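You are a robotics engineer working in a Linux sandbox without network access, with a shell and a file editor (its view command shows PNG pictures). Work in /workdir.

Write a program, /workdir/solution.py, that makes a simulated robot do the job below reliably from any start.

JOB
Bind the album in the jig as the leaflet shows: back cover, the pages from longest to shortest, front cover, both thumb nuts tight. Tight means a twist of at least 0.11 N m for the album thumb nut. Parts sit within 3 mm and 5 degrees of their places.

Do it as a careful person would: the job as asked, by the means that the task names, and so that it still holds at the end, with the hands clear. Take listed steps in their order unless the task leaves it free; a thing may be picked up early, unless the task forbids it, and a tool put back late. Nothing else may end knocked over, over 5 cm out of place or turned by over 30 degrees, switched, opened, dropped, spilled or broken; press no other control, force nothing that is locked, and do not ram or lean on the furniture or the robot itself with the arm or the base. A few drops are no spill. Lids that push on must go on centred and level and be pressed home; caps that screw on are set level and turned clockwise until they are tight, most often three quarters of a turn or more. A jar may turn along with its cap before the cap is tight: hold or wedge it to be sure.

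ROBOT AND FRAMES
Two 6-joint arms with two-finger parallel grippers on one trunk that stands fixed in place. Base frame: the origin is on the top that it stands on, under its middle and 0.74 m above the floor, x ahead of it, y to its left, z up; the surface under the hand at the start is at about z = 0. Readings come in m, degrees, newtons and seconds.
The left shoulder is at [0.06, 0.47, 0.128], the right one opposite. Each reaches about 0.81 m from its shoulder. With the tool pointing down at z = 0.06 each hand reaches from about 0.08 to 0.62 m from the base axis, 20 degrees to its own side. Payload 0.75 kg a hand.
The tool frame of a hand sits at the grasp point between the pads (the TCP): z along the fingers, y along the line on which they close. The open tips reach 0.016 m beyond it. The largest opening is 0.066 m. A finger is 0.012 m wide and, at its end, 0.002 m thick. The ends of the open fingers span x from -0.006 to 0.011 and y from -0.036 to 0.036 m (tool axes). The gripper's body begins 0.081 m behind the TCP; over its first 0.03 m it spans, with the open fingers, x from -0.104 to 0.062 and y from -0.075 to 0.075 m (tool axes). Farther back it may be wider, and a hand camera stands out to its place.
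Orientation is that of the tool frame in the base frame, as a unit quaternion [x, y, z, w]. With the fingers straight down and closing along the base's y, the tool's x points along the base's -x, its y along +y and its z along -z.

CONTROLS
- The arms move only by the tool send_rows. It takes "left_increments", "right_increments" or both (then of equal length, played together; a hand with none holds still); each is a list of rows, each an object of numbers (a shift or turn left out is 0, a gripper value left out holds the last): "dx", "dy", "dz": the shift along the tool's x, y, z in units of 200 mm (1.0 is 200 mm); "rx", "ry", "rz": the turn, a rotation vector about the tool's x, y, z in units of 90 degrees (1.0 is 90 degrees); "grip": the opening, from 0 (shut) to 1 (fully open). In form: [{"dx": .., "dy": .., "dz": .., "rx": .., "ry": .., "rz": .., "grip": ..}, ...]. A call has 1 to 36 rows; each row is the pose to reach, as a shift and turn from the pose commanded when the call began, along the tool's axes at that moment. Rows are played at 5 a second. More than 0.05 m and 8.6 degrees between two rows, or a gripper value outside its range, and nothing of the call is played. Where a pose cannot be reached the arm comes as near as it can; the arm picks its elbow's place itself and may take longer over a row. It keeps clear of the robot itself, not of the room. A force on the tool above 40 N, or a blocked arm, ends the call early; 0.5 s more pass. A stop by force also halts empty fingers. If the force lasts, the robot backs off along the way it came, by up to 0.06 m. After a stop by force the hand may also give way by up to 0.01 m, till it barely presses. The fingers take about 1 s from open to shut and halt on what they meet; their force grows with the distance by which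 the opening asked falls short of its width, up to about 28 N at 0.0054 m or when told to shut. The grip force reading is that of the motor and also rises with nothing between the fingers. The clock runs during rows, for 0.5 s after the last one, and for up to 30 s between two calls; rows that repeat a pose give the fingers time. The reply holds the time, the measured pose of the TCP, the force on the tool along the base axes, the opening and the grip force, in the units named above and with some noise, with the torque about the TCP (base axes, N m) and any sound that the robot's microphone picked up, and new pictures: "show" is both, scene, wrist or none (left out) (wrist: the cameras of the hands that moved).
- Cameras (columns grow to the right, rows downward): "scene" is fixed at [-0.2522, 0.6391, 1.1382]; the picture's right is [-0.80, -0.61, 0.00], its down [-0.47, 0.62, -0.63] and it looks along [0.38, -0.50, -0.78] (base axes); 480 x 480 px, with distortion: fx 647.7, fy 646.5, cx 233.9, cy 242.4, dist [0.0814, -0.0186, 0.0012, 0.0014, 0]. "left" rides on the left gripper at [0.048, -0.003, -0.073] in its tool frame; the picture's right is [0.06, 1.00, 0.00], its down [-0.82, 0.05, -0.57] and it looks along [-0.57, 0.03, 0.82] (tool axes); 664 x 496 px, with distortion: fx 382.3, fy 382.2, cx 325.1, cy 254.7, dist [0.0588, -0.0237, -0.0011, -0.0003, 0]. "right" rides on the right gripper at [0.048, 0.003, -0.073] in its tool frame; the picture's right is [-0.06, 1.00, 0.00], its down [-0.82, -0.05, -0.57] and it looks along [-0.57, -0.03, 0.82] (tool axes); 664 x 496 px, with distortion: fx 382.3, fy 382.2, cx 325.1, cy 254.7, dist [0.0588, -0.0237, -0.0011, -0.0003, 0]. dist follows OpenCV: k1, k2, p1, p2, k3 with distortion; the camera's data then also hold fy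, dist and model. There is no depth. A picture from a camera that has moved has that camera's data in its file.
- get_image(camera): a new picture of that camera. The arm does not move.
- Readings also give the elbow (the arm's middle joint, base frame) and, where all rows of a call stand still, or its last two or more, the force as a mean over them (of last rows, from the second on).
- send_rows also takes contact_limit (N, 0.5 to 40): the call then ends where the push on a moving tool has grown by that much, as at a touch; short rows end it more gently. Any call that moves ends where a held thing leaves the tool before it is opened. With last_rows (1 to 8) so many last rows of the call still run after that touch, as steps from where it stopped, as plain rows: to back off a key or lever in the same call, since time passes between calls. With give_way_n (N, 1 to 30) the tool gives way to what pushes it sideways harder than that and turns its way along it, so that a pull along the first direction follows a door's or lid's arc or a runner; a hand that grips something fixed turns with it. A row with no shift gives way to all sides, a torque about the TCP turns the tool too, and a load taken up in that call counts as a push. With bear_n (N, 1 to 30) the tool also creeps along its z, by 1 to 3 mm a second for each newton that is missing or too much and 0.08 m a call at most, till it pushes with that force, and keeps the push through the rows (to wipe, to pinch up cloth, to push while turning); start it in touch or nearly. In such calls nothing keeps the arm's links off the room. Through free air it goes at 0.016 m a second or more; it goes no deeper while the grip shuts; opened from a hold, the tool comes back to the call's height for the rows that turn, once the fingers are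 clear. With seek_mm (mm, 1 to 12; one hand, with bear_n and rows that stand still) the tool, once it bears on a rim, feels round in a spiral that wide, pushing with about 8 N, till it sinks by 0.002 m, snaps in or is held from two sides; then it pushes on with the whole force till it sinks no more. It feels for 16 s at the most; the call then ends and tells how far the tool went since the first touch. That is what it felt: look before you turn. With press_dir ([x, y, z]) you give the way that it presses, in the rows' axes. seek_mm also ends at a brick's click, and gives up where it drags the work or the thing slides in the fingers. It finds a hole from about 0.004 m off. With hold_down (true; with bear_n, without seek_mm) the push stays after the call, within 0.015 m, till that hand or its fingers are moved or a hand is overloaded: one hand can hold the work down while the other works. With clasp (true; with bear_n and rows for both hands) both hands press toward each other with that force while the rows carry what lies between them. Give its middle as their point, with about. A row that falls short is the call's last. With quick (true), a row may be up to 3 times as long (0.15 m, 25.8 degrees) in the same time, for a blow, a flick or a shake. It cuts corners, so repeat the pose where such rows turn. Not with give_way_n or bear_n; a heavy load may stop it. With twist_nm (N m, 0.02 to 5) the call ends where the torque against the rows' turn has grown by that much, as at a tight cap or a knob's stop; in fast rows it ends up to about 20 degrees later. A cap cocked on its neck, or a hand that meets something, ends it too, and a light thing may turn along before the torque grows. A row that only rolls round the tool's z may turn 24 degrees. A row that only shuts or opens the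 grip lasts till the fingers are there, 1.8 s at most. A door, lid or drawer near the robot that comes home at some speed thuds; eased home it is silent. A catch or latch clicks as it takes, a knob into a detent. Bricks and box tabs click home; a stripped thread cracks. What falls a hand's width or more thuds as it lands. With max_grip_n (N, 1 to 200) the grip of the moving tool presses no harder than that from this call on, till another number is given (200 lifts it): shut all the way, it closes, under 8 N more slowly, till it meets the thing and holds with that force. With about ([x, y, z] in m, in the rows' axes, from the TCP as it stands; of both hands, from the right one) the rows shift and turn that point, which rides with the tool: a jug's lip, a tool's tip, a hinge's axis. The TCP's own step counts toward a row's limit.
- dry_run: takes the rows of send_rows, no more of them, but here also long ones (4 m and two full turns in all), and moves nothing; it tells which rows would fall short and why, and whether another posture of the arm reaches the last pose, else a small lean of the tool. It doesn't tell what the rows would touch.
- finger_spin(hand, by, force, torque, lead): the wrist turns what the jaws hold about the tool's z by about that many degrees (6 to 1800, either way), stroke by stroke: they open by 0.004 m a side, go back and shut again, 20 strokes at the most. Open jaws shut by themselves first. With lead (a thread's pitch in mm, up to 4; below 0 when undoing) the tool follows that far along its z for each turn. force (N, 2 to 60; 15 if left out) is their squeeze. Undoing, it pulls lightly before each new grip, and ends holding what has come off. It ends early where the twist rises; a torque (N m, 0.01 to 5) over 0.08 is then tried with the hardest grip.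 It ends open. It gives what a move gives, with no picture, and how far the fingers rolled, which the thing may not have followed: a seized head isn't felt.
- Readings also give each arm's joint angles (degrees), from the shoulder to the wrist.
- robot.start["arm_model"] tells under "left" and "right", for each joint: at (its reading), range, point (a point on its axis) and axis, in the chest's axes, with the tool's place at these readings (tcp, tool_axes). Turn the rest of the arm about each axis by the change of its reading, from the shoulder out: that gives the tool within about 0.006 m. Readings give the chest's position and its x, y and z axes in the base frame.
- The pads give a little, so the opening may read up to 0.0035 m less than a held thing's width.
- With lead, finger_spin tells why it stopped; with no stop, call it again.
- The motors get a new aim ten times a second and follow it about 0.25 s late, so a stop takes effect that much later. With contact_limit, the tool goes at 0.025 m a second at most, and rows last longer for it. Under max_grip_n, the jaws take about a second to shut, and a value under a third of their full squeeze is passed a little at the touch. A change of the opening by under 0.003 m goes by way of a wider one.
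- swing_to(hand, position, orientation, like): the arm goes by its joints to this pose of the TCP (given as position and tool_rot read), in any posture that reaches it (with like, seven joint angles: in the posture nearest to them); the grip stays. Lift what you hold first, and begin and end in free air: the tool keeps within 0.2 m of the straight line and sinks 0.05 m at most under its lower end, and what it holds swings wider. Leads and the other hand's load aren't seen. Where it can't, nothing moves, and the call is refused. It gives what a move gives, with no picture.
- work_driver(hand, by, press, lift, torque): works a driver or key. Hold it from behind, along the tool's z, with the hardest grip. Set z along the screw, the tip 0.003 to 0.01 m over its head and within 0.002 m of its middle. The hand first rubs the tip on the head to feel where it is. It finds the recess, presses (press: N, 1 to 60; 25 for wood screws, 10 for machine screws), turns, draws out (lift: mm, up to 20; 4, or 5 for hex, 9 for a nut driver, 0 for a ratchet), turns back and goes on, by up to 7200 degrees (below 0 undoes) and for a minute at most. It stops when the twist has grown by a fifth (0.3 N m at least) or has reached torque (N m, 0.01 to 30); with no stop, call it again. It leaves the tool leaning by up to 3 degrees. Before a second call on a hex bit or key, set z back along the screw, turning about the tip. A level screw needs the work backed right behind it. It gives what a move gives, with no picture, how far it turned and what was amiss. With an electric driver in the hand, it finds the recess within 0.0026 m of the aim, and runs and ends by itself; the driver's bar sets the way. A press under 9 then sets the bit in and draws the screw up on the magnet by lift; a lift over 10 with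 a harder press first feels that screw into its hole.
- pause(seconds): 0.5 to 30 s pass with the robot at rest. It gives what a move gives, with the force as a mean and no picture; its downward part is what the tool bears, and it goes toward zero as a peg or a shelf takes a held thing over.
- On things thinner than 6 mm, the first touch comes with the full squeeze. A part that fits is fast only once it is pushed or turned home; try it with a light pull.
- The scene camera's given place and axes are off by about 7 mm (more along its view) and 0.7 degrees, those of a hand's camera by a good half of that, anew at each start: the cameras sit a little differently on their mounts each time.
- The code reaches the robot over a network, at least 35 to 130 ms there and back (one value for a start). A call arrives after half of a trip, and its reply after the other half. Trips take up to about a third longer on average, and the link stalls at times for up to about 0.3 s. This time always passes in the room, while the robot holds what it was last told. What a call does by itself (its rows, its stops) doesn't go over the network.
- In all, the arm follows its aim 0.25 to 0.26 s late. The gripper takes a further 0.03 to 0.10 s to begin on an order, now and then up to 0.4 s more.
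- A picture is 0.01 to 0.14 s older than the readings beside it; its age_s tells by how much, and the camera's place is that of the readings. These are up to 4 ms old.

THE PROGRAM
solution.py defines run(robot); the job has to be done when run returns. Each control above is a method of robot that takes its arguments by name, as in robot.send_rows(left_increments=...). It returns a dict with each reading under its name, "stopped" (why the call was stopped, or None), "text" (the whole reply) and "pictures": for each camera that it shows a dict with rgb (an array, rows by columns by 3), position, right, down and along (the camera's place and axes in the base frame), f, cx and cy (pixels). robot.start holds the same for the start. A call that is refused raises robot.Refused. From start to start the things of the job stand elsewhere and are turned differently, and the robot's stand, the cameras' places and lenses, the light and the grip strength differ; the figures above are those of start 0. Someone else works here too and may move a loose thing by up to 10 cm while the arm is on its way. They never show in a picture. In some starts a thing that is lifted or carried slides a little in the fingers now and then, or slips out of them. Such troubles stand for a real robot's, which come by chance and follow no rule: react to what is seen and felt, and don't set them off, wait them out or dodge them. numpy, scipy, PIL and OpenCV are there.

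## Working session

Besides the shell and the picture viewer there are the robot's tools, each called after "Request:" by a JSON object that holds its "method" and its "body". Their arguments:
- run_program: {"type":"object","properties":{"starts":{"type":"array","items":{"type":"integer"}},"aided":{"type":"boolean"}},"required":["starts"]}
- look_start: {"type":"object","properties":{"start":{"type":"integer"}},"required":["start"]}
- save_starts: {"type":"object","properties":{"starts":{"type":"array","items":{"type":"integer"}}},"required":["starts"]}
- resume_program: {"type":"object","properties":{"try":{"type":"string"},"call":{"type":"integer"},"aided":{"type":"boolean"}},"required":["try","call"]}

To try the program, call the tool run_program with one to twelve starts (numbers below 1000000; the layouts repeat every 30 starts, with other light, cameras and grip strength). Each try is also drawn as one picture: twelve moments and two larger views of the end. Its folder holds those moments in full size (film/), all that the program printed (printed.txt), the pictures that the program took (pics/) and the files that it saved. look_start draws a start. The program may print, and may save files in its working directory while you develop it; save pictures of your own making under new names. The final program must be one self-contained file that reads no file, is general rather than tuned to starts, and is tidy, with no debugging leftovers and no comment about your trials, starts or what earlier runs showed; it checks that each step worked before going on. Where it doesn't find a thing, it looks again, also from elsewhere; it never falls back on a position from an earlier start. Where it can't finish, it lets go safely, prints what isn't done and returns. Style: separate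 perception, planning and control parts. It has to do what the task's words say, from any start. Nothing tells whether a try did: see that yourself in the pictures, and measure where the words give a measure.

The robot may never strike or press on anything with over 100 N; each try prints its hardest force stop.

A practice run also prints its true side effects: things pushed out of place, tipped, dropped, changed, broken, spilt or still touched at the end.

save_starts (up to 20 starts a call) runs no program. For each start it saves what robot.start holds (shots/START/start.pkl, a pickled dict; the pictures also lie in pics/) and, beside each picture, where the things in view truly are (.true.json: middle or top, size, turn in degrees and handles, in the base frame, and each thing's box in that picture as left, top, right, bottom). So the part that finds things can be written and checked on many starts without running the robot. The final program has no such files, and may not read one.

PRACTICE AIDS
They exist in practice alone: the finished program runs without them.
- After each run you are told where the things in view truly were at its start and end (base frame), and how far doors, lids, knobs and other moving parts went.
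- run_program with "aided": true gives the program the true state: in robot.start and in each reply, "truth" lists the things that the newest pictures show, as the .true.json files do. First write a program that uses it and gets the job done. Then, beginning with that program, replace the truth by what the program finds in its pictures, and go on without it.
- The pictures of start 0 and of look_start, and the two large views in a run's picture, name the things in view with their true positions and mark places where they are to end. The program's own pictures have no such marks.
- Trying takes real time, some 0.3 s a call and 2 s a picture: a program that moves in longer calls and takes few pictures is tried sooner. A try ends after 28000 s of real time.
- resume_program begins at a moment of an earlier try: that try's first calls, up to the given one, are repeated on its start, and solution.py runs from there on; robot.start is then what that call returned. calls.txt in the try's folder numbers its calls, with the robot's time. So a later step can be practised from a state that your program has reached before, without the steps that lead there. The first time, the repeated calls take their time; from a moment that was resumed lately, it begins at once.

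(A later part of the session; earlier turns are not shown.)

```bash
cd /workdir && cat src/30_perception.py
```

```text
# ======================================================================================
# Perception: materials by colour, things by their shape, poses by their outlines
# ======================================================================================

# The two ends of each material's range of tints (warmth, purpleness), after white balance.
TINTS = {"grey": ((-0.05, 0.0), (0.03, 0.0)), "cream": ((0.13, -0.04), (0.19, -0.04)),
         "brown": ((0.40, 0.025), (0.55, 0.025)), "wood": ((0.38, -0.05), (0.55, -0.075)),
         "purple": ((-0.08, 0.30), (-0.12, 0.44)), "blue": ((-0.45, 0.04), (-0.68, 0.0)),
         "green": ((-0.08, -0.35), (-0.18, -0.48)), "gold": ((0.60, -0.17), (1.25, -0.54)),
         "orange": ((0.92, -0.06), (1.30, -0.22)), "red": ((0.68, 0.36), (0.97, 0.56))}
UNSEEN = -1
NUMBERS = {None: UNSEEN, **{name: k for k, name in enumerate(TINTS)}}

# A finger's outline in the tool frame, y counted from its pad: back edge, tip, front edge.
FINGER = np.array([(14.45, 13.6, -10.35), (8.4, 0.8, 19.4), (8.1, 0, 17.05), (-0.9, -0.1, 16.8),
                   (-17.9, 4.6, -30.35)]) * MM


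def tint_of(rgb):
    r, g, b = np.moveaxis(np.log(rgb + 4.0), -1, 0)
    return np.stack([(r - b) / np.sqrt(2), (r + b - 2 * g) / np.sqrt(6)], -1)


def tint_table():
    """The nearest material for every tint, in steps of 0.01 from -2."""
    grid = np.stack(np.meshgrid(*[np.arange(400) * 0.01 - 2] * 2, indexing="ij"), -1) * (1, 2)
    gaps = []
    for a, b in np.array(list(TINTS.values())) * (1, 2):
        along = np.clip((grid - a) @ (b - a) / ((b - a) @ (b - a)), 0, 1)
        gaps.append(np.linalg.norm(grid - a - along[..., None] * (b - a), axis=-1))
    return np.argmin(gaps, 0).astype(np.int16)


TINT_TABLE = tint_table()


def finger_outline(gap, side):
    return (FINGER + (0, gap / 2, 0)) * (1, side, 1)


class View:
    """One picture of a hand's camera, without its distortion."""

    def __init__(self, picture):
        self.lens = np.array([[picture["f"], 0, picture["cx"]], [0, picture["fy"], picture["cy"]], [0, 0, 1]])
        self.rgb = cv2.undistort(picture["rgb"], self.lens, np.array(picture["dist"])).astype(np.float32)
        frame = np.pad(np.full(np.array(self.rgb.shape[:2]) - 8, 255, np.uint8), 4)
        self.border = cv2.undistort(frame, self.lens, np.array(picture["dist"])) < 255
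        self.labels = None

    def white(self):
        """The tint and the brightness of the bare table."""
        tint, light = tint_of(self.rgb), self.rgb.mean(-1)
        plain = (np.linalg.norm(tint, axis=-1) < 0.25) & (light > 50)
        plain &= light > np.median(light[plain])
        return np.r_[np.median(tint[plain], 0), np.median(light[plain])]

    def sort_materials(self, white, tool, gap):
        """Gives each pixel its material, but for the fingers; tool is their pose in the camera's frame."""
        smooth = cv2.GaussianBlur(self.rgb, (0, 0), 0.7)
        cell = np.clip((tint_of(smooth) - white[:2] + 2.005) * 100, 0, 399).astype(int)
        labels = TINT_TABLE[cell[..., 0], cell[..., 1]]
        grey, cream = NUMBERS["grey"], NUMBERS["cream"]
        light = smooth.mean(-1) / white[2]
        labels[(labels == cream) & (light < 0.35) | (smooth.max(-1) < 0.16 * white[2])] = grey
        labels[(labels == grey) & (light > 1.4)] = cream
        hidden = self.border.astype(np.uint8)
        for side in (-1, 1):
            p = self.project(apply(tool, finger_outline(gap, side)))
            far = [p[3] + 900 * unit(p[4] - p[3]), p[1] + 900 * unit(p[0] - p[1])]
            edge = np.vstack([p[1:4], far]).round().astype(np.int32)
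            cv2.fillPoly(hidden, [edge], 1)
            cv2.polylines(hidden, [edge], True, 1, 7)
        self.labels = np.where(hidden, UNSEEN, labels).astype(np.int16)

    def project(self, points):
        pixels = points @ self.lens.T
        return pixels[..., :2] / np.maximum(pixels[..., 2:], 1e-4)

    def rays(self, pixels):
        return np.concatenate([pixels, np.ones_like(pixels[..., :1])], -1) @ inv(self.lens).T

    def colours_at(self, pixels):
        return cv2.remap(self.rgb, pixels.astype(np.float32), None, cv2.INTER_LINEAR)

    def labels_at(self, pixels):
        column, row = np.moveaxis(np.clip(pixels.round(), 0, np.array(self.labels.shape[::-1]) - 1).astype(int), -1, 0)
        return self.labels[row, column]


def cast(placed, origins, directions):
    """Depth, material and number of the first thing that each ray meets; placed lists (thing, pose)."""
    depth = np.full(np.broadcast_shapes(np.shape(origins), np.shape(directions))[:-1], np.inf)
    material, owner = np.zeros(depth.shape, int), np.full(depth.shape, -1)
    for number, (thing, at) in enumerate(placed):
        start, way = apply(inv(at), origins), directions @ at[:3, :3]
        for solid in thing.solids + thing.under:
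            along = solid.hit(start, way)
            first = along < depth
            depth[first], material[first], owner[first] = along[first], NUMBERS[solid.material], number
    return depth, material, owner


def silhouette(view, solid, at):
    """Points along the edge of a solid as the camera sees it, and the way that the edge runs there."""
    p = apply(at, solid.points)
    near = 10 * MM
    front, behind = p[p[:, 2] > near], p[p[:, 2] <= near]
    if len(front) < 3:
        return np.zeros((0, 3)), np.zeros((0, 3))
    a, b = front[:, None], behind[None]
    p = np.vstack([front, (a + (b - a) * (near - a[..., 2:]) / (b[..., 2:] - a[..., 2:])).reshape(-1, 3)])
    hull = p[cv2.convexHull(view.project(p).astype(np.float32), returnPoints=False)[:, 0]]
    points, ways = [], []
    for a, b in zip(hull, np.roll(hull, -1, 0)):
        count = max(1, int(np.linalg.norm(b - a) / max(1.5 * MM, (a[2] + b[2]) / 150)))
        points += [a + (b - a) * (k + 0.5) / count for k in range(count)]
        ways += [unit(b - a)] * count
    return np.array(points), np.array(ways)


def edge_normals(view, points, ways):
    pixels = view.project(points)
    along = unit(view.project(points + 0.1 * MM * ways) - pixels)
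    return pixels, np.c_[along[:, 1], -along[:, 0]]


def outline(view, thing, at, others):
    """Where the thing should stand out from another material: points, pixels, normals, material and slack.

    A narrow side face may be as light as the top or as dark as the shade below it. There the edge is
    expected half way up the side, with more slack. A nut's knurled side has more slack too."""
    parts = [silhouette(view, solid, at) + (solid,) for solid in thing.solids if solid.material]
    points = np.vstack([p for p, _, _ in parts])
    material, top = np.vstack([np.tile((NUMBERS[solid.material], solid.points[:, 2].max()), (len(p), 1))
                               for p, _, solid in parts]).T
    pixels, normals = edge_normals(view, points, np.vstack([w for _, w, _ in parts]))
    sides = pixels + np.array([-0.3, -2.5, 0.3, 2.5])[:, None, None] * normals
    depth, seen, owner = cast([(thing, at)] + others, np.zeros(3), view.rays(sides))
    keep = ((owner[:2] == 0) & (seen[:2] == material) & (seen[2:] != material) & (seen[2:] != UNSEEN)).all(0)
    keep &= (abs(depth[0] - points[:, 2]) < 4 * MM) & (view.labels_at(sides) != UNSEEN).all(0)
    points = apply(inv(at), points)
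    side = ((pixels - view.project(apply(at, np.c_[points[:, :2], top]))) * normals).sum(1)
    side[(side < 0) | (side > 6) | thing.is_round] = 0
    points[:, 2] += np.where(side > 0, top - points[:, 2], 0) / 2
    pixels = view.project(apply(at, points))
    slack = np.hypot(1, side + thing.is_round * 0.6 * MM * view.lens[0, 0] / at[2, 3])
    return points[keep], pixels[keep], normals[keep], material[keep], slack[keep]


def profiles(pixels, normals, reach):
    """Three lines of pixels across each edge, in half-pixel steps."""
    across = np.arange(-reach, reach + 0.1, 0.5)
    lines = pixels[:, None] + normals[:, None] * across[:, None]
    return across, [lines + k * normals[:, None, ::-1] * (1, -1) for k in (-1, 0, 1)]


def slopes_of(view, lines):
    colours = sum(view.colours_at(line) for line in lines) / len(lines)
    return np.gradient(colours, axis=1)


def peak_near(across, strength, middle, half_width):
    window = np.clip(middle[:, None] + np.arange(-half_width, half_width + 1), 0, len(across) - 1)
    weight = np.take_along_axis(np.maximum(strength, 0), window, 1) ** 3 + 1e-9
    return (weight * across[window]).sum(1) / weight.sum(1)


def find_edges(view, pixels, normals, material, reach):
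    """How far out along each normal the material ends, and whether it clearly does."""
    across, lines = profiles(pixels, normals, reach + 3)
    labels = np.array([view.labels_at(line) for line in lines])
    own = (labels == material[:, None]).mean(0)
    foreign = ((labels != material[:, None]) & (labels != UNSEEN)).mean(0)
    inside, outside = [np.cumsum(np.c_[np.zeros(len(pixels)), share], 1) for share in (own, foreign)]
    k = np.arange(6, len(across) - 6)
    clear = (inside[:, k - 1] - inside[:, k - 6] + outside[:, k + 7] - outside[:, k + 2]) / 5 - 1
    best = np.argmax(clear - 0.1 * abs(across[k]) / reach, 1)
    strength = np.linalg.norm(slopes_of(view, lines), axis=-1)
    window = k[best][:, None] + np.arange(-4, 5)
    steepest = k[best] - 4 + np.take_along_axis(strength, window, 1).argmax(1)
    return peak_near(across, strength, steepest, 3), clear.max(1) > 0.5


def find_rims(view, thing, at, others, reach):
    """The rims of a thing's holes, where its top face turns dark: points, pixels found, normals and slack."""
    counts = [16 if hole[3] > 0 else 48 for hole in thing.holes]
    local = np.vstack([circle(*hole, count) for hole, count in zip(thing.holes, counts)])
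    ways = np.vstack([np.roll(circle(0, 0, 0, 1, count), -count // 4, 0) for count in counts]) @ at[:3, :3].T
    points = apply(at, local)
    pixels, normals = edge_normals(view, points, ways)
    across, lines = profiles(pixels, normals, reach + 1.5)
    darkening = -slopes_of(view, lines).sum(-1)
    steepest = 3 + darkening[:, 3:-3].argmax(1)
    keep = (darkening.max(1) > 8) & (view.labels_at(lines[1]) != UNSEEN).all(1)
    keep &= cast(others, np.zeros(3), view.rays(pixels))[0] > points[:, 2] - 1 * MM
    found = pixels + normals * peak_near(across, darkening, steepest, 3)[:, None]
    return local[keep], found[keep], normals[keep], np.full(keep.sum(), 0.6 if thing.is_round else 1.3)


def pose_slopes(view, at, points, normals):
    """How each point moves along its normal when the thing takes a small step in its own frame."""
    seen = apply(at, points)
    pixels = view.project(seen)
    pull = (np.c_[normals, -(normals * pixels).sum(1)] @ view.lens / seen[:, 2:]) @ at[:3, :3]
    return pixels, np.c_[pull, np.cross(points, pull)]


class Fit:
    """A thing's pose in the camera's frame, drawn from an expected pose onto its outline in the picture."""

    EDGE_ERROR, INDEPENDENT_EDGES = 0.35, 20

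    def __init__(self, view, thing, expected, doubt, others=(), reaches=(12, 6, 3, 2)):
        self.at, self.share, self.count, self.in_view = expected, 0.0, 0, 0
        for reach in reaches:
            points, pixels, normals, material, slack = outline(view, thing, self.at, list(others))
            self.in_view = self.in_view or len(points)
            if len(points) < 12:
                self.share, self.count = 0.0, 0
                return
            offsets, clear = find_edges(view, pixels, normals, material, reach + 1)
            edges = [a[clear] for a in (points, pixels + normals * offsets[:, None], normals, slack)]
            if reach <= 3 and thing.holes:
                rims = find_rims(view, thing, self.at, list(others), reach)
                edges = [np.concatenate(pair) for pair in zip(edges, rims)]
            errors = self.draw(view, expected, doubt, *edges, max(0.6, reach / 4))
            judged = errors if thing.is_round else errors[:clear.sum()]
            self.count = int((abs(judged) < 1.5).sum())
            self.share = self.count / (len(judged) + (~clear).sum())

    def draw(self, view, expected, doubt, points, found, normals, slack, scale):
        weight = 1 / ((self.EDGE_ERROR * slack) ** 2 * max(1, len(points) / self.INDEPENDENT_EDGES))
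        for loosen in (4, 3, 2, 1.5, 1, 1):
            pixels, slopes = pose_slopes(view, self.at, points, normals)
            errors = ((found - pixels) * normals).sum(1)
            weighted = slopes.T * weight / (1 + (errors / (scale * loosen * slack)) ** 2) ** 2
            self.information, self.pull = weighted @ slopes, weighted @ errors
            self.linearised = self.at
            back = unstep(inv(self.at) @ expected) / doubt ** 2
            self.at = self.at @ step(np.linalg.solve(self.information + np.diag(doubt ** -2), self.pull + back))
        self.doubt = np.sqrt(np.diag(inv(self.information + np.diag(doubt ** -2))))
        return errors / slack


def fit_fingers(shots, mount):
    """The camera's place on the hand, from the fingers' dark outlines in (view, gap) pairs."""
    stretches = ((1, 0, 0.05, 0.7), (3, 2, 0.15, 0.85), (4, 3, 0.3, 0.97))
    tool = inv(mount)
    for reach in (30, 20, 8, 4, 3):
        edges = []
        for view, gap in shots:
            for side in (-1, 1):
                p = finger_outline(gap, side)
                points = np.array([p[a] + (p[b] - p[a]) * f for a, b, *span in stretches
                                   for f in np.linspace(*span, 14)])
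                ways = np.repeat([unit(p[b] - p[a]) * side for a, b, *_ in stretches], 14, 0)
                pixels, normals = edge_normals(view, apply(tool, points), ways @ tool[:3, :3].T)
                across, lines = profiles(pixels, normals, reach + 2)
                light = sum(view.colours_at(line) for line in lines).max(-1) / len(lines)
                rise = np.where(light[:, :-4] < 85, light[:, 4:] - light[:, :-4], 0)
                found = pixels + normals * peak_near(across[2:-2], rise, rise.argmax(1), 2)[:, None]
                keep = (rise.max(1) > 25) & ((found > 15) & (found < np.array(view.rgb.shape[1::-1]) - 15)).all(1)
                edges.append((view, points[keep], found[keep], normals[keep]))

        def errors(offset):
            return np.concatenate([((view.project(apply(shift(*offset) @ inv(mount), points)) - found) * normals).sum(1)
                                   for view, points, found, normals in edges] + [offset / (4 * MM)])

        offset = least_squares(errors, (tool - inv(mount))[:3, 3], loss="cauchy", f_scale=max(0.5, reach / 6),
                               x_scale=MM).x
        tool = shift(*offset) @ inv(mount)
    return inv(tool)


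WORK_AREA, MAP_CELL = np.array([(-0.02, -0.66), (0.54, 0.66)]), 2.5 * MM


def map_points(height):
    x, y = np.meshgrid(*[np.arange(low, high, MAP_CELL) for low, high in WORK_AREA.T], indexing="ij")
    return np.stack([x, y, np.full(x.shape, height)], -1)


def search(view, camera, thing, floor, count=2):
    """The level poses at which the thing's shape, seen from above, best matches the picture's materials."""
    radius = np.linalg.norm(thing.corners()[:, :2], axis=1).max() + 8 * MM
    cells = int(radius / MAP_CELL)
    span = np.arange(-cells, cells + 1) * MAP_CELL
    above = np.stack(list(np.meshgrid(span, span, indexing="ij")) + [np.ones((len(span),) * 2)], -1)
    depth, shape, _ = cast([(thing, np.eye(4))], above, np.array([0, 0, -1.0]))
    seen = apply(inv(camera), map_points(floor + 1 - np.median(depth[shape > 0])))
    labels = np.where(seen[..., 2] > 20 * MM, view.labels_at(view.project(seen)), UNSEEN)
    materials = np.unique(shape[shape > 0])
    rows, columns = np.nonzero(cv2.blur(np.isin(labels, materials).astype(np.float32), (4, 4)) > 0.7)
    if len(rows) == 0:
        return []
    top, left = max(0, rows.min() - cells), max(0, columns.min() - cells)
    labels = labels[top:rows.max() + cells + 1, left:columns.max() + cells + 1]
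    border = (cv2.dilate((shape > 0).astype(np.uint8), np.ones((5, 5))) > 0) & (shape == 0)
    layers = [(labels == m, 1.5 * (shape == m) - 1.5 * border) for m in materials]
    layers.append((labels != UNSEEN, -0.5 * (shape > 0)))
    headings = [0] if thing.is_round else np.arange(0, 360 if thing.under else 180, 6)
    scores = []
    for heading in headings:
        spin = cv2.getRotationMatrix2D((cells, cells), heading, 1)
        scores.append(sum(cv2.filter2D(image.astype(np.float32), -1,
                                       cv2.warpAffine(kernel.astype(np.float32), spin, kernel.shape),
                                       borderType=cv2.BORDER_CONSTANT) for image, kernel in layers))
    scores, found = np.array(scores) / (shape > 0).sum(), []
    for _ in range(count):
        k, row, column = np.unravel_index(scores.argmax(), scores.shape)
        if scores[k, row, column] > 0.3:
            x, y = WORK_AREA[0] + MAP_CELL * np.array([top + row, left + column])
            found.append((scores[k, row, column], level(x, y, floor, headings[k] * DEG)))
        scores[:, max(0, row - 8):row + 9, max(0, column - 8):column + 9] = 0
    return found


def marks_shown(view, sheet, at):
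    """How plainly a sheet's holes or posts appear where this pose puts them, from 0 to 1."""
    if sheet.holes:
        points = [circle(x, y, z / 2, radius / 3, 8) for x, y, z, radius in sheet.holes]
        labels = view.labels_at(view.project(apply(at, np.vstack(points))))
        return np.mean((labels != UNSEEN) & (labels != NUMBERS[sheet.solids[0].material]))
    points = [np.linspace((x, y, THREAD_START), (x, y, POST_TOP - 2 * MM), 8) for x, y in sheet.posts]
    return np.mean(view.labels_at(view.project(apply(at, np.vstack(points)))) == NUMBERS["gold"])
```

```bash
cd /workdir && cat src/40_calibration.py src/45_scene.py
```

```text
# ======================================================================================
# Perception: the arms' errors and the things' places, fitted together to all that was seen
# ======================================================================================

class ArmModel:
    """Where an arm's fingers and camera truly are for given joint readings."""

    # Joint offsets, sag of shoulder and elbow, shift of the base, step from the flange to the fingers.
    DOUBT = np.r_[np.array([3, 3, 3, 5, 5, 5, 0.5, 0.5]) * DEG, [2 * MM] * 3, spread(1.5, 1.5, 0.5, 0.5)]

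    def __init__(self, kinematics, mount):
        self.kinematics, self.mount = kinematics, mount
        self.errors = np.zeros(len(self.DOUBT))

    def offsets(self, q, errors):
        angles = q * self.kinematics.sense
        upper, fore = np.sin(angles[..., 1]), np.sin(angles[..., 1] + angles[..., 2])
        sag = np.zeros(q.shape)
        sag[..., 1], sag[..., 2] = errors[6] * (upper + fore), errors[7] * fore
        return errors[:6] + sag

    def tool(self, q, change=0.0):
        errors = self.errors + change
        return shift(*errors[8:11]) @ self.kinematics.forward(q + self.offsets(q, errors)) @ step(errors[11:])

    def camera(self, q, change=0.0):
        return self.tool(q, change) @ self.mount

    def readings_for(self, tool):
        true = self.kinematics.inverse(shift(*-self.errors[8:11]) @ tool @ inv(step(self.errors[11:])))
        return true - self.offsets(true - self.errors[:6], self.errors)


class Landmark:
    """The pose of a thing while it rests. If it lies flat, floor is at what height, within a doubt."""

    def __init__(self, at, floor=None, doubt=0.1 * MM):
        self.pose, self.floor, self.doubt = at, floor, doubt


class Sighting:
    """What one fit tells about a landmark's pose in a camera's frame."""

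    def __init__(self, model, q, landmark, fit):
        self.model, self.q, self.landmark, self.at = model, q, landmark, fit.linearised
        blur = 0.2 + 1.2 * np.linalg.norm(self.at[:3, 3])
        soften = inv(np.eye(6) + fit.information * spread(blur, blur, 0.15, 0.15) ** 2)
        values, vectors = np.linalg.eigh(soften @ fit.information)
        root = np.sqrt(np.maximum(values, 1e-6))
        self.root, self.bias = root[:, None] * vectors.T, vectors.T @ soften @ fit.pull / root
        self.misfit = 0.0


def calibrate(sightings, rounds=3):
    """Refines the arms' errors and the landmarks' poses by robust Gauss-Newton steps."""
    models = list({id(s.model): s.model for s in sightings}.values())
    landmarks = list({id(s.landmark): s.landmark for s in sightings}.values())
    size = len(ArmModel.DOUBT)
    first = size * len(models)
    for _ in range(rounds):
        normal = np.diag(np.r_[np.zeros(first), np.tile(spread(50, 50, 10, 10) ** -2, len(landmarks))])
        pull = np.zeros(len(normal))
        for m, model in enumerate(models):
            own = np.arange(m * size, (m + 1) * size)
            normal[own, own] += ArmModel.DOUBT ** -2
            pull[own] -= model.errors / ArmModel.DOUBT ** 2
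            group = [s for s in sightings if s.model is model]
            q, seen, poses = [np.array(a) for a in zip(*[(s.q, s.at, s.landmark.pose) for s in group])]
            gaps = np.stack([unstep(inv(model.camera(q, change[:size]) @ seen) @ poses @ step(change[size:]))
                             for change in 1e-7 * np.eye(size + 7, size + 6, -1)], -1)
            for s, gap in zip(group, gaps):
                error = s.root @ gap[:, 0] - s.bias
                s.misfit = np.linalg.norm(error)
                slopes = s.root @ (gap[:, 1:] - gap[:, :1]) / 1e-7
                columns = np.r_[own, first + 6 * landmarks.index(s.landmark) + np.arange(6)]
                weight = 1 / np.hypot(1, s.misfit / 3)
                normal[np.ix_(columns, columns)] += weight * slopes.T @ slopes
                pull[columns] -= weight * slopes.T @ error
        for k, landmark in enumerate(landmarks):
            if landmark.floor is not None:
                columns = first + 6 * k + np.arange(6)
                up, height = landmark.pose[2, :3], landmark.pose[2, 3]
                slopes = np.array([[*up, 0, 0, 0], [0, 0, 0, up[2], 0, -up[0]], [0, 0, 0, 0, up[2], -up[1]]])
                weighted = slopes.T / np.array([landmark.doubt, 0.05 * DEG, 0.05 * DEG]) ** 2
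                normal[np.ix_(columns, columns)] += weighted @ slopes
                pull[columns] -= weighted @ (height - landmark.floor, up[1], -up[0])
        change = np.linalg.solve(normal, pull)
        for m, model in enumerate(models):
            model.errors = model.errors + change[m * size:(m + 1) * size]
        for k, landmark in enumerate(landmarks):
            landmark.pose = landmark.pose @ step(change[first + 6 * k:first + 6 * k + 6])


class Shot:
    """A picture, with the arm and the joint readings at which it was taken."""

    def __init__(self, model, q, view):
        self.model, self.q, self.view = model, q, view

    def camera(self):
        return self.model.camera(self.q)


class Scene:
    """What is known of the things. The album is known by its top: first the jig, then the sheet put in last."""

    def __init__(self):
        self.sheets = [make_sheet(number, *sheet) for number, sheet in enumerate(SHEETS)]
        self.nuts = [make_nut("first thumb nut"), make_nut("second thumb nut")]
        self.album = make_jig()
        self.things = [self.album] + self.sheets + self.nuts
        self.sightings = []
        self.held, self.held_at = None, None
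        self.on_post = {}           # for each nut that sits on a post, the number of that post

    def placed(self, thing):
        """The other things that rest somewhere, with their poses."""
        return [(other, other.pose) for other in self.things if other is not thing and other.landmark]

    def around(self, shot, thing):
        """The other things and their poses in the camera's frame."""
        to_camera = inv(shot.camera())
        placed = [(other, to_camera @ at) for other, at in self.placed(thing)]
        if self.held and self.held is not thing:
            placed.append((self.held, inv(shot.model.mount) @ self.held_at))
        return placed

    def candidates(self, shot, thing, floor, doubt):
        """The fits that a search of the picture leads to, as (score, fit), the best first."""
        camera, found = shot.camera(), []
        others = self.around(shot, thing)
        two_ways = thing in self.sheets and not thing.under
        for score, rough in search(shot.view, camera, thing, floor, 4 if thing.is_round else 2):
            fits = [Fit(shot.view, thing, inv(camera) @ rough @ turn("z", flip), doubt, others, (20, 12, 6, 3, 2))
                    for flip in ((0, np.pi) if two_ways else (0,))]
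            fit, marks = fits[0], 1
            if two_ways:
                shown = [marks_shown(shot.view, thing, fit.at) * fit.share for fit in fits]
                fit, marks = fits[int(np.argmax(shown))], abs(shown[0] - shown[1])
            if score > 0.45 and marks > 0.2 and fit.share > 0.72 and fit.count > 60:
                found.append((score + fit.share, fit))
        return sorted(found, key=lambda pair: -pair[0])

    def first_sight(self, shots):
        """Finds the jig and the sheets while the arms' errors are still unknown, and so calibrates the arms."""
        landmarks = []
        for thing in [self.album] + self.sheets:
            floor = 0.0 if thing is self.album else RAIL_TOP
            found = [(score, shot, fit) for shot in shots
                     for score, fit in self.candidates(shot, thing, floor, spread(10, 20, 6, 6))[:1]]
            if not found:
                continue
            _, shot, fit = max(found, key=lambda entry: entry[0])
            landmark = Landmark(shot.camera() @ fit.at, floor)
            landmarks.append((thing, landmark))
            for _, shot, fit in found:
                if thing is self.album and (inv(landmark.pose) @ shot.camera() @ fit.at)[0, 0] < 0:
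                    fit = Fit(shot.view, thing, fit.at @ turn("z", np.pi), spread(10, 20, 6, 6), reaches=(3, 2))
                gap = inv(landmark.pose) @ shot.camera() @ fit.at
                if np.linalg.norm(gap[:2, 3]) < 90 * MM and gap[0, 0] > np.cos(25 * DEG):
                    self.sightings.append(Sighting(shot.model, shot.q, landmark, fit))
        if self.sightings:
            calibrate(self.sightings, 12)
            self.sightings = [s for s in self.sightings if s.misfit < 10]
            calibrate(self.sightings)
        for thing, landmark in landmarks:
            if any(s.landmark is landmark for s in self.sightings):
                thing.landmark = landmark

    def found_at(self, shot, thing, fit):
        """Gives the thing a new place, with a floor if it lies flat at the height of one."""
        at = shot.camera() @ fit.at
        floor = min((0.0, BOARD_TOP, RAIL_TOP), key=lambda height: abs(height - at[2, 3]))
        if thing is self.album:
            thing.landmark = Landmark(at, thing.seat)
        elif thing.is_round:
            thing.landmark = Landmark(at, at[2, 3], 10 * MM)
        else:
            thing.landmark = Landmark(at, floor if abs(floor - at[2, 3]) < 2 * MM and lean_of(at) < 2 * DEG else None)
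        self.sightings.append(Sighting(shot.model, shot.q, thing.landmark, fit))

    def find(self, shot, thing):
        """Searches the picture for a thing whose place is not known."""
        if thing is self.album:
            tries = [(thing.seat, spread(6, 2, 1, 6))]
        elif thing.is_round:
            tries = [(BOARD_TOP, spread(6, 3, 1, 1)), (thing.seat, spread(6, 5, 1, 1))]
        else:
            tries = [(10 * MM, spread(8, 10, 6, 6)), (45 * MM, spread(8, 10, 8, 6))]
        for floor, doubt in tries:
            for _, fit in self.candidates(shot, thing, floor, doubt):
                taken = thing.is_round and any(
                    np.linalg.norm(np.cross(unit(fit.at[:3, 3]), at[:3, 3])) < 1.5 * NUT_RADIUS
                    for other, at in self.around(shot, thing) if other.is_round)
                if -5 * MM < (shot.camera() @ fit.at)[2, 3] < 75 * MM and not taken:
                    self.found_at(shot, thing, fit)
                    calibrate(self.sightings, 2)
                    return True
        return False

    def notice(self, shot, afresh=None):
        """Checks every thing that should be in the picture, and returns those that were seen.

        The place of the thing given as afresh is taken from this picture alone."""
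        camera, seen, gone = shot.camera(), [], []
        for thing, at in self.placed(None):
            doubt = spread(4, 2, 1, 3) if thing.landmark.floor is not None else spread(4, 4, 3, 3)
            fit = Fit(shot.view, thing, inv(camera) @ at, doubt, self.around(shot, thing))
            if fit.share > 0.65 and fit.count >= (45 if thing.is_round else 25):
                if thing is afresh:
                    self.found_at(shot, thing, fit)
                else:
                    self.sightings.append(Sighting(shot.model, shot.q, thing.landmark, fit))
                seen.append((thing, fit, self.sightings[-1]))
            elif fit.share < 0.4 and fit.in_view > (25 if thing.is_round else 60):
                gone.append(thing)
        if seen:
            calibrate(self.sightings)
        moved = [entry for entry in seen if entry[2].misfit > 8]
        for thing, fit, sighting in moved:
            self.sightings.remove(sighting)
            self.found_at(shot, thing, fit)
        if moved:
            calibrate(self.sightings)
        for thing in gone:
            thing.lose()
        seen = [entry[0] for entry in seen] + [thing for thing in gone if self.find(shot, thing)]
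        if self.album in seen and len(self.album.posts):
            self.measure_posts(shot)
        return seen

    def measure_posts(self, shot):
        """Corrects where the posts stand within the play of the top sheet's holes."""
        album, post = self.album, make_post()
        top = inv(shot.camera()) @ album.pose
        others = self.around(shot, album) + [(Thing(album.name, album.solids[:1]), top)]
        posts = album.posts.copy()
        for k, (x, y) in enumerate(posts):
            fit = Fit(shot.view, post, top @ shift(x, y, BED_TOP - album.seat), spread(0.8, 0.1, 0.1, 0.1), others,
                      (6, 3, 2))
            if fit.share > 0.7 and fit.count >= 11 and np.linalg.norm(fit.at[:3, 3]) < 200 * MM:
                posts[k] = (inv(top) @ fit.at)[:2, 3]
        self.set_posts(posts, 1.3 * MM)

    def set_posts(self, posts, play):
        middles = binding_points(self.album)
        off = posts - middles
        self.album.posts = middles + unit(off) * np.minimum(np.linalg.norm(off, axis=1, keepdims=True), play)

    def post_tips(self):
        album = self.album
        return apply(album.pose, [(x, y, BED_TOP + POST_TOP - album.seat) for x, y in album.posts])

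    def post_under(self, nut):
        """The number of the post that a nut sits on, or None."""
        if nut.landmark:
            off = nut.pose[:3, 3] - self.post_tips()
            for number, (x, y, z) in enumerate(off):
                if np.hypot(x, y) < 4 * MM and z < -2 * MM:
                    return number
        return None

    def check_held(self, shot):
        """Measures how the held thing lies in the fingers; False if it is not seen there."""
        thing = self.held
        expected, others = inv(shot.model.mount) @ self.held_at, self.around(shot, thing)
        for doubt, reaches in ((spread(3, 2, 2, 2), (12, 6, 3, 2)), (spread(8, 5, 8, 5), (45, 30, 20, 12, 6, 3, 2))):
            fit = Fit(shot.view, thing, expected, doubt, others, reaches)
            if fit.share > 0.7 and fit.count >= 30:
                self.held_at = shot.model.mount @ fit.at
                return True
        return False

    def check_at(self, shot, thing, at):
        """Looks for a thing that was let go at this pose."""
        fit = Fit(shot.view, thing, inv(shot.camera()) @ at, spread(3, 3, 2, 2), self.around(shot, thing),
                  (20, 12, 6, 3, 2))
        if fit.share > 0.72 and fit.count > 60:
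            self.found_at(shot, thing, fit)
        return thing.landmark is not None

    def put_on_top(self, sheet, place):
        """Makes a sheet that is seen to be seated the album's top; place is where it was meant to lie."""
        old, at = self.album, level(*sheet.pose[:2, 3], sheet.seat, heading_of(sheet.pose))
        sheet.under = [solid.moved(shift(z=-sheet.seat) @ inv(flat(place)) @ flat(old.pose) @ shift(z=old.seat))
                       for solid in old.solids + old.under]
        sheet.landmark.floor = sheet.seat
        self.things.remove(old)
        self.album = sheet
        self.set_posts(apply(inv(at) @ place, np.c_[binding_points(sheet), [0, 0]])[:, :2], 0.5 * MM * bool(sheet.holes))
        calibrate(self.sightings, 2)
```

```bash
cd /workdir && cat src/50_planning.py src/60_control.py; sed -n 1,60p runs/022_start19/log.txt
```

```text
# ======================================================================================
# Planning: where each part goes, and which hand takes it how
# ======================================================================================

SHEET_DEPTH, NUT_DEPTH = 12.5 * MM, 21 * MM     # from the TCP down to the underside of the held part
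FINGERTIP = 16.8 * MM
CARRY_HEIGHT = 80 * MM                          # of the lowest point of the hand and its load
VIEW_HEIGHT = 115 * MM


def strain(model, *tools):
    """How near the poses come to the limits of an arm; infinite where one is out of its reach."""
    kinematics, total = model.kinematics, 0.0
    for tool in tools:
        q = model.readings_for(tool)
        room = np.minimum(q - kinematics.limits[0], kinematics.limits[1] - q).min()
        bend = q[2] * kinematics.sense[2] - kinematics.crook
        if room < 5 * DEG or bend < 16 * DEG:
            return np.inf
        total += max(0, 1 - room / (25 * DEG)) ** 2 + 4 * max(0, 1 - bend / (50 * DEG)) ** 2
    return total


class Grip:
    """An arm and the pose of its fingers in the part's frame; lean tips the part while it is put down."""

    def __init__(self, side, tool, cost, lean=0.0):
        self.side, self.tool, self.cost, self.lean = side, tool, cost, lean


def resting(thing, model):
    """A thing's pose as an arm is to take it: level if it nearly is, and facing away from the shoulder if round."""
    if thing.is_round:
        return facing_out(model, thing.pose[:3, 3])
    return flat(thing.pose, thing.pose[2, 3]) if lean_of(thing.pose) < 3 * DEG else thing.pose


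def facing_out(model, point):
    x, y, _ = point - model.kinematics.shoulder
    return level(*point, np.arctan2(y, x))


def sheet_place(scene, sheet, heading):
    """Where a sheet belongs: the back cover in the jig about this way round, the others with holes round the posts."""
    if sheet is scene.sheets[0]:
        jig = flat(scene.album.pose, sheet.seat)
        return jig @ turn("z", 0 if np.cos(heading_of(jig) - heading) > 0 else np.pi)
    first, second = scene.post_tips()[:, :2]
    x, y = second - first
    return level(*(first + second) / 2, sheet.seat, np.arctan2(y, x)) @ shift(*-binding_points(sheet).mean(0))


def tipped(place, lean):
    """The place, tipped about the line of the holes."""
    return place @ shift(y=HOLES_FROM_MIDDLE) @ turn("x", lean) @ shift(y=-HOLES_FROM_MIDDLE)


def plan_sheet(models, sheet, place):
    """The easiest grip with which one arm can take a sheet across its width and lower it at the place."""
    between_holes = binding_points(sheet)[:, 0].mean()
    grips = []
    for lean in (0, 5, -5, 10, -10, 15, -15):
        low = tipped(place, lean * DEG)
        high = raised(low, CARRY_HEIGHT + 5 * MM - place[2, 3])
        for side, model in models.items():
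            start = resting(sheet, model)
            for flip in (0, np.pi):
                for along in np.arange(-18, 19, 9) * MM:
                    for pitch in np.arange(-20, 26, 5) * DEG:
                        tool = hand_pose(along, 0, 0, flip, pitch) @ shift(z=-SHEET_DEPTH)
                        cost = strain(model, high @ tool, low @ tool, start @ tool, raised(start, 70 * MM) @ tool)
                        cost += (pitch / (15 * DEG)) ** 2 + ((along - between_holes / 3) / (25 * MM)) ** 2
                        grips.append(Grip(side, tool, cost + (lean / 6) ** 2, lean * DEG))
        best = min(grips, key=lambda grip: grip.cost)
        if best.cost < 4:
            break
    return best


def plan_nut(models, nut, target):
    """The easiest grip with which one arm can take a nut and set it down upright at a point."""
    grips = []
    for side, model in models.items():
        start, end = resting(nut, model), facing_out(model, target)
        for pitch in np.arange(-15, 31, 5) * DEG:
            lead = 8 * MM * max(0, np.sin(pitch))
            tool = hand_pose(0, 0, NUT_DEPTH - FINGERTIP + lead / 2, 0, pitch) @ shift(x=-lead, z=-FINGERTIP)
            cost = strain(model, start @ tool, raised(start, 70 * MM) @ tool, end @ tool,
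                          raised(end, CARRY_HEIGHT - target[2]) @ tool)
            grips.append(Grip(side, tool, cost + (pitch / (15 * DEG)) ** 2))
    return min(grips, key=lambda grip: grip.cost)


def plan_post(models, scene, nut):
    """The number of the free post that suits a nut best, while the other nut gets the other one."""
    tips = scene.post_tips()
    free = [k for k in (0, 1) if k not in scene.on_post.values()]
    others = [other for other in scene.nuts if other is not nut and other.landmark and len(free) == 2]
    return min(free, key=lambda k: sum(min(plan_nut(models, one, tips[post]).cost, 100)
                                       for one, post in zip([nut] + others, (k, 1 - k))))


def screwing_pose(model, nut, point):
    """Fingers straight down round a nut at this point, clear of the front cover, the wrist in mid-range."""
    return flat(facing_out(model, point), nut.seat) @ hand_pose(0, 0, NUT_DEPTH + 1.5 * MM, 0)


def screwing_side(models, nut, point):
    """The arm that reaches best to screw a nut down at this point, and its strain."""
    tools = {side: screwing_pose(model, nut, point) for side, model in models.items()}
    return min((strain(models[side], tool, raised(tool, 30 * MM)), side) for side, tool in tools.items())[::-1]


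def plan_album(models, scene):
    """The album's heading: flush end to the left as in the leaflet, if the arms can work well that way."""
    def cost(heading):
        first = flat(scene.album.pose) @ turn("z", heading - heading_of(scene.album.pose))
        total = 3 * np.sin(heading)
        for sheet in scene.sheets[:2] + scene.sheets[-2:-1]:
            if sheet.landmark:
                along = (binding_points(scene.sheets[0]) - binding_points(sheet))[0, 0]
                total += plan_sheet(models, sheet, first @ shift(along, 0, sheet.seat)).cost / 3
        return total

    return min((heading_of(scene.album.pose) + flip for flip in (0, np.pi)), key=cost)


def view_from(model, tool, points, slopes):
    """The nearest pose in reach, level with a tool pose, that shows a point in one of these directions.

    A direction is given by its slopes against the fingers: ahead of the camera, and aside."""
    camera = (tool @ model.mount)[:3, 3]
    poses = []
    for point in points:
        for ahead, aside in slopes:
            ray = tool[:3, :3] @ (-ahead, aside, 1)
            poses.append(shift(*(point - camera - ray * (point - camera)[2] / ray[2])) @ tool)
    for share in (1, 0.7, 0.4):
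        for other in sorted(poses, key=lambda other: distance(other, tool)):
            other = tool + share * (other - tool)
            if np.isfinite(strain(model, other)):
                return other
    return tool


def survey_poses(side):
    """Views over an arm's half of the table, with the wrist in many postures."""
    s = 1 if side == "left" else -1
    return [hand_pose(x, s * y, z, s * heading * DEG, pitch * DEG) for x, y, z, heading, pitch in (
        (0.19, 0.36, 0.23, 0, -12), (0.18, 0.17, 0.23, 0, -12), (0.28, 0.10, 0.19, -90, -5),
        (0.27, 0.16, 0.16, 60, -10), (0.30, 0.33, 0.15, -30, -15))]


def search_poses(models, near):
    """Pairs of an arm and a pose to look from: round the point where a thing was last, then over the whole table."""
    pairs = []
    for side in sorted(models, key=lambda side: np.linalg.norm(models[side].kinematics.shoulder - near)):
        model = models[side]
        for swing, back, height in ((0, 0.06, 0.17), (-50, 0.05, 0.14), (50, 0.05, 0.14)):
            ground = flat(facing_out(model, near)) @ turn("z", swing * DEG)
            pairs.append((side, ground @ hand_pose(-back, 0, height, 0)))
    pairs += [(side, tool) for side in dict(pairs) for tool in survey_poses(side)]
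    return [(side, tool) for side, tool in pairs if np.isfinite(strain(models[side], tool))]


def parking_pose(side):
    return hand_pose(0.28, 0.47 if side == "left" else -0.47, 0.2, 0)


# ======================================================================================
# Control: moving one arm to true poses through its soft, sticky joints
# ======================================================================================

class Trouble(Exception):
    """A step did not work out."""


class Arm:
    TRAIL = np.array([0.19, 0.55, 0.45, 0.1, 0.05, 0.2]) * DEG      # how far a moving joint lags behind its aim
    SLACK = np.array([0.06, 0.05, 0.1, 0.15, 0.1, 0.25]) * DEG      # errors too small to correct
    FULL_OPENING = 66 * MM

    def __init__(self, robot, side):
        self.robot, self.side = robot, side
        start = robot.start
        self.kinematics = Kinematics(start["arm_model"][side], np.array(start["chest position"]))
        self.read(start)
        picture = start["pictures"][side]
        axes = Rotation.from_matrix(np.array([picture[key] for key in ("right", "down", "along")]).T)
        mount = inv(self.kinematics.forward(self.q)) @ pose(axes.as_matrix(), picture["position"])
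        self.model = ArmModel(self.kinematics, mount)
        self.aim, self.way = self.q.copy(), np.zeros(6)
        self.white, self.parked = None, False

    def read(self, reply):
        rotation = Rotation.from_quat(reply[self.side + "_tool_rot"]).as_matrix()
        self.q = self.kinematics.inverse(pose(rotation, reply[self.side + "_position"]))
        self.gap = reply[self.side + "_finger_gap"]
        self.twist = -rotation[:, 2] @ reply[self.side + "_torque"]
        return reply

    def tool(self):
        return self.model.tool(self.q)

    def picture(self):
        self.read(self.robot.pause(seconds=0.5))
        return View(self.robot.get_image(camera=self.side)["pictures"][self.side])

    def shot(self, view, q, gap):
        view.sort_materials(self.white, inv(self.model.mount), gap)
        return Shot(self.model, q, view)

    def look(self):
        view = self.picture()
        return self.shot(view, self.q, self.gap)

    def send(self, rows):
        self.parked = False
        reply = self.read(self.robot.send_rows(**{self.side + "_increments": rows}))
        if reply["stopped"]:
            self.aim, self.way = self.q.copy(), np.zeros(6)
            raise Trouble(f"the {self.side} arm stopped: {reply['stopped']}")

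    def set_opening(self, gap):
        self.send([{"grip": float(np.clip(gap / self.FULL_OPENING, 0, 1))}] * 2)

    def roll(self, angle):
        """Turns the last joint alone, clockwise if the fingers point down; returns the twist against it."""
        count = int(abs(angle) / (23 * DEG)) + 1
        shares = np.r_[np.arange(1, count + 1) / count, 1]
        self.aim = self.aim + np.r_[np.zeros(5), angle * self.kinematics.sense[5]]
        self.way[5] = np.sign(angle * self.kinematics.sense[5])
        self.send([{"rz": float(share * angle / (90 * DEG))} for share in shares])
        return self.twist * np.sign(angle)

    def mean_twist(self, count):
        twists = [self.twist]
        for _ in range(count - 1):
            self.read(self.robot.pause(seconds=0.5))
            twists.append(self.twist)
        return np.mean(twists)

    def settle(self, tool):
        """Aims right at a pose, with no lead, so that a thing in the fingers can draw them towards it."""
        self.way = np.zeros(6)
        self.drive(self.model.readings_for(tool), 10 * MM)

    def drive(self, aim, stride):
        """Moves the aim there in a straight line, easing in and out, by at most this much a row."""
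        origin = self.aim
        ends = self.kinematics.forward(np.array([origin, aim]))
        swing = abs(aim - origin)[[0, 3, 5]].sum() + abs((aim - origin)[[1, 2, 4]].sum())
        length = max(distance(*ends) / stride, swing / (7 * DEG))
        shares = np.interp(np.linspace(0, 1, int(length * 1.25) + 2)[1:], (0, 0.2, 0.8, 1), (0, 0.125, 0.875, 1))
        path = self.kinematics.forward(origin + shares[:, None] * (aim - origin))
        path[:, :3, 3] = ends[0, :3, 3] + shares[:, None] * (ends[1] - ends[0])[:3, 3]
        path = np.concatenate([path, path[-1:]])
        for first in range(0, len(path), 36):
            part = path[first:first + 36]
            steps = unstep(inv(self.kinematics.forward(self.aim)) @ part) / np.repeat((0.2, 90 * DEG), 3)
            self.aim = self.kinematics.inverse(part[-1])
            self.send([dict(zip(("dx", "dy", "dz", "rx", "ry", "rz"), map(float, row))) for row in steps])

    def move(self, tool, stride=35 * MM):
        """One move to a pose. Each joint's aim leads as far as it does now, and crosses the play where it reverses."""
        twist = unstep(inv(tool) @ self.tool())[3:]
        twist = np.clip(twist, -0.3 * DEG, 0.3 * DEG) * (abs(twist) < 0.6 * DEG)
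        goal = self.model.readings_for(tool @ step(np.r_[0, 0, 0, twist]))
        needed = abs(goal - self.q) > self.SLACK
        way = np.where(needed, np.sign(goal - self.q), self.way)
        lead = np.clip(self.aim - self.q + self.TRAIL * (way - self.way), -2.5 * DEG, 2.5 * DEG)
        self.way = way
        self.drive(np.where(needed, goal + lead, self.aim), stride)

    def miss(self, tool):
        """How far the fingers are beside a pose, a turn counting at 30 mm, and how far above it."""
        now = self.tool()
        beside = np.hypot(np.linalg.norm((now - tool)[:2, 3]), 30 * MM * np.linalg.norm(unstep(inv(now) @ tool)[3:]))
        return beside, now[2, 3] - tool[2, 3]

    def lower(self, tool, stride=7 * MM):
        """Goes down to a pose in short, corrected steps; returns how far above it something held the hand up."""
        stuck = 0
        while stuck < 2:
            height = self.miss(tool)[1]
            if height < 1 * MM:
                break
            wanted = height / np.ceil(height / stride)
            self.move(raised(tool, height - wanted), 8 * MM)
            stuck = stuck + 1 if height - self.miss(tool)[1] < 0.3 * wanted else 0
        return self.miss(tool)[1]

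    def line_up(self, tool, tolerance):
        """Creeps down towards a pose until the fingers are right above it. Joints that keep their way run true."""
        for _ in range(4):
            self.lower(raised(tool, 5 * MM))
            for _ in range(6):
                beside, height = self.miss(tool)
                if beside < tolerance:
                    return
                if height < 0.5 * MM:
                    break
                self.move(raised(tool, height - 1.5 * MM))
            self.move(raised(tool, 20 * MM))
        raise Trouble(f"the {self.side} hand could not be lined up")

    def rise(self, height):
        """Lifts the TCP straight up to at least this height."""
        tool = self.tool()
        if tool[2, 3] < height - 3 * MM:
            self.move(raised(tool, height - tool[2, 3]), 15 * MM)

    def travel(self, tool, depth=FINGERTIP):
        """Goes to a pose in free air; depth is how far the fingers or their load reach down below the TCP."""
        if np.linalg.norm((self.tool() - tool)[:2, 3]) > 15 * MM:
            self.rise(CARRY_HEIGHT + depth)
        self.move(tool)

    def park(self):
        if not self.parked:
            self.travel(parking_pose(self.side))
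            self.parked = True
[675.0 c479 p0]   opening r 33 -> 0.0334 0.1
[676.8 c480 p0]   move r to [ 307.25  -76.37  115.   -121.98    0.22] err [-0.9  -0.93 -8.97  0.03  0.92 -0.14] F [1.0, 0.7, -3.7]
[678.1 c481 p0]   opening r 66 -> 0.0658 0.1
[679.2 c483 p1]     fit first thumb nut 1.00 84/39 d [-0.97 -0.01  0.82 -0.45  1.34 -0.15] sd [0.26 0.19 0.35 0.79 0.74 1.99]
[679.2 c483 p1]   check_at True
[679.2 c483 p1] STEP first thumb nut
[685.8 c484 p1]   move r to [307.63 -75.32 100.2   12.91   0.  ] err [ 0.05 -1.12 -0.33 -0.19 -0.14  0.28] F [-0.4, -1.3, 1.5]
[686.8 c486 p2]   posts [-0.81  0.7  -0.96  0.77]
[686.8 c486 p2]     fit front cover 0.99 161/161 d [-0.17  0.6  -0.24 -0.31 -0.12  0.19] sd [0.09 0.11 0.14 0.27 0.3  0.16]
[686.8 c486 p2]     fit first thumb nut 0.80 43/41 d [ 0.28 -0.48  0.79  0.51 -0.12 -0.19] sd [0.23 0.27 0.61 0.73 0.75 2.95]
[686.8 c486 p2]     fit post 0.62 13/21 d [-0.24 -0.11 -0.01  0.01  0.    0.  ] sd [0.12 0.1  0.1  0.1  0.1  0.1 ]
[686.8 c486 p2]   noticed [('front cover', array([288.09, -46.19,  44.66, -90.  ,   0.02]))] misfits [1.55]
[689.0 c487 p2]   opening r 37 -> 0.0378 0.0
[690.1 c489 p3]     fit first thumb nut 0.80 43/46 d [-0.03 -0.07  0.04  1.51  0.95 -0.01] sd [0.3  0.19 0.62 1.17 0.86 2.  ]
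[690.1 c489 p3]   check_at False
[690.1 c489 p3]   posts [-0.81  0.7  -0.96  0.77]
[690.1 c489 p3]     fit front cover 0.98 150/154 d [ 0.02  0.25 -0.28 -0.13 -0.17  0.18] sd [0.1  0.12 0.14 0.29 0.27 0.16]
[690.1 c489 p3]     fit post 0.48 10/22 d [-0.08 -0.18 -0.01 -0.   -0.    0.  ] sd [0.15 0.12 0.1  0.1  0.1  0.1 ]
[690.1 c489 p3]     fit post 0.00 0/17 d [ 0. -0.  0. -0. -0. -0.] sd [0.8 0.8 0.1 0.1 0.1 0.1]
[690.1 c489 p3]   noticed [('front cover', array([288.14, -46.21,  44.65, -89.97,   0.03]))] misfits [1.25]
[690.1 c489 p3] PRINT the first thumb nut is not seen on its post
[696.3 c490 p3]   move r to [ 276.06 -125.96  170.   -122.12    0.  ] err [-2.25 -0.62 -0.09 -0.37  0.05  0.14] F [3.2, 3.9, -1.2]
[697.3 c492 p4]   find first thumb nut pic 4 [308.1  -74.48  52.95   4.22   0.  ]
[697.3 c492 p4] STEP first thumb nut
[703.4 c493 p4]   move r to [307.92 -75.24 100.2   12.88   0.  ] err [ 4.04  1.06  1.74 -0.01  0.37  0.12] F [-3.9, -6.2, -0.4]
[704.5 c495 p5]   posts [ 0.62  1.14 -0.96  0.77]
[704.5 c495 p5]     fit front cover 0.99 140/140 d [ 0.11  0.09  0.13 -0.29 -0.15  0.11] sd [0.11 0.12 0.14 0.31 0.31 0.19]
[704.5 c495 p5]     fit first thumb nut 0.88 46/46 d [-0.17 -0.84  1.64  0.26  0.75  0.  ] sd [0.34 0.14 0.68 0.67 0.85 3.  ]
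[704.5 c495 p5]     fit post 0.71 15/21 d [ 1.93  1.37 -0.04 -0.01  0.02  0.  ] sd [0.1 0.1 0.1 0.1 0.1 0.1]
[704.5 c495 p5]   noticed [('front cover', array([288.11, -46.24,  44.66, -89.97,   0.03]))] misfits [1.17 2.05]
[705.8 c496 p5]   opening r 37 -> 0.0378 0.0
[706.9 c498 p6]     fit first thumb nut 0.89 51/46 d [ 0.44 -0.1   1.73 -0.54  3.03 -0.03] sd [0.3  0.17 0.58 0.84 1.14 1.99]
[706.9 c498 p6]   check_at False
[706.9 c498 p6]   posts [ 0.62  1.14 -0.96  0.77]
[706.9 c498 p6]     fit front cover 0.99 139/139 d [ 0.05  0.17  0.06 -0.18 -0.09  0.24] sd [0.12 0.13 0.15 0.32 0.32 0.2 ]
[706.9 c498 p6]     fit post 0.57 12/20 d [ 0.58  1.27 -0.02 -0.01  0.01  0.  ] sd [0.11 0.1  0.1  0.1  0.1  0.1 ]
[706.9 c498 p6]     fit post 0.00 0/17 d [-0. -0.  0. -0. -0. -0.] sd [0.8 0.8 0.1 0.1 0.1 0.1]
[706.9 c498 p6]   noticed [('front cover', array([288.12, -46.25,  44.66, -89.94,   0.03]))] misfits [1.04]
[706.9 c498 p6] PRINT the first thumb nut is not seen on its post
[713.0 c499 p6]   move r to [ 275.93 -126.04  170.   -122.11    0.  ] err [-3.46 -0.47  0.03  0.24  0.12 -0.27] F [4.7, 6.5, 2.1]
[714.0 c501 p7]   find first thumb nut pic 7 [308.44 -74.44  52.48   3.48   0.  ]
[714.0 c501 p7] STEP first thumb nut
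[720.1 c502 p7]   move r to [307.92 -75.27 100.2   12.88   0.  ] err [ 3.35 -1.25 -0.06 -0.03  0.49  0.34] F [-4.6, -5.9, -0.5]
[721.1 c504 p8]   posts [ 0.58  1.16 -0.96  0.77]
[721.1 c504 p8]     fit front cover 0.99 142/142 d [-0.15  0.17 -0.09 -0.11 -0.07  0.09] sd [0.09 0.13 0.14 0.31 0.29 0.18]
[721.1 c504 p8]     fit first thumb nut 0.87 45/41 d [-0.9  -0.81  1.27 -0.17  0.18 -0.1 ] sd [0.29 0.14 0.57 0.68 0.88 2.99]
[721.1 c504 p8]     fit post 0.76 16/21 d [ 0.56  1.19 -0.03 -0.01  0.01  0.  ] sd [0.1  0.09 0.1  0.1  0.1  0.1 ]
[721.1 c504 p8]   noticed [('front cover', array([288.15, -46.24,  44.66, -89.94,   0.04]))] misfits [0.76 0.85]
[722.5 c505 p8]   opening r 37 -> 0.0378 0.0
[723.6 c507 p9]     fit first thumb nut 0.84 51/41 d [-0.23  0.02  0.74  0.45  2.36 -0.2 ] sd [0.3  0.18 0.65 0.85 1.3  1.99]
[723.6 c507 p9]   check_at False
[723.6 c507 p9]   posts [ 0.61  1.15 -0.96  0.77]
[723.6 c507 p9]     fit front cover 0.99 145/145 d [-0.02  0.16 -0.12 -0.12 -0.08  0.08] sd [0.1  0.13 0.15 0.32 0.31 0.18]
[723.6 c507 p9]     fit post 0.71 15/21 d [ 0.59  1.06 -0.02 -0.01  0.01  0.  ] sd [0.1 0.1 0.1 0.1 0.1 0.1]
[723.6 c507 p9]     fit post 0.00 0/17 d [-0.  0.  0.  0.  0. -0.] sd [0.8 0.8 0.1 0.1 0.1 0.1]
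[723.6 c507 p9]   noticed [('front cover', array([288.16, -46.24,  44.65, -89.93,   0.04]))] misfits [0.71]
[723.6 c507 p9] PRINT the first thumb nut is not seen on its post
[729.8 c508 p9]   move r to [ 275.89 -126.01  170.   -122.1     0.  ] err [-3.32 -0.9  -2.    0.17  0.99 -0.52] F [4.1, 5.4, -1.4]
[730.8 c510 p10]   find first thumb nut pic 10 [308.11 -74.94  52.54   3.36   0.  ]
[730.8 c510 p10] STEP first thumb nut
```

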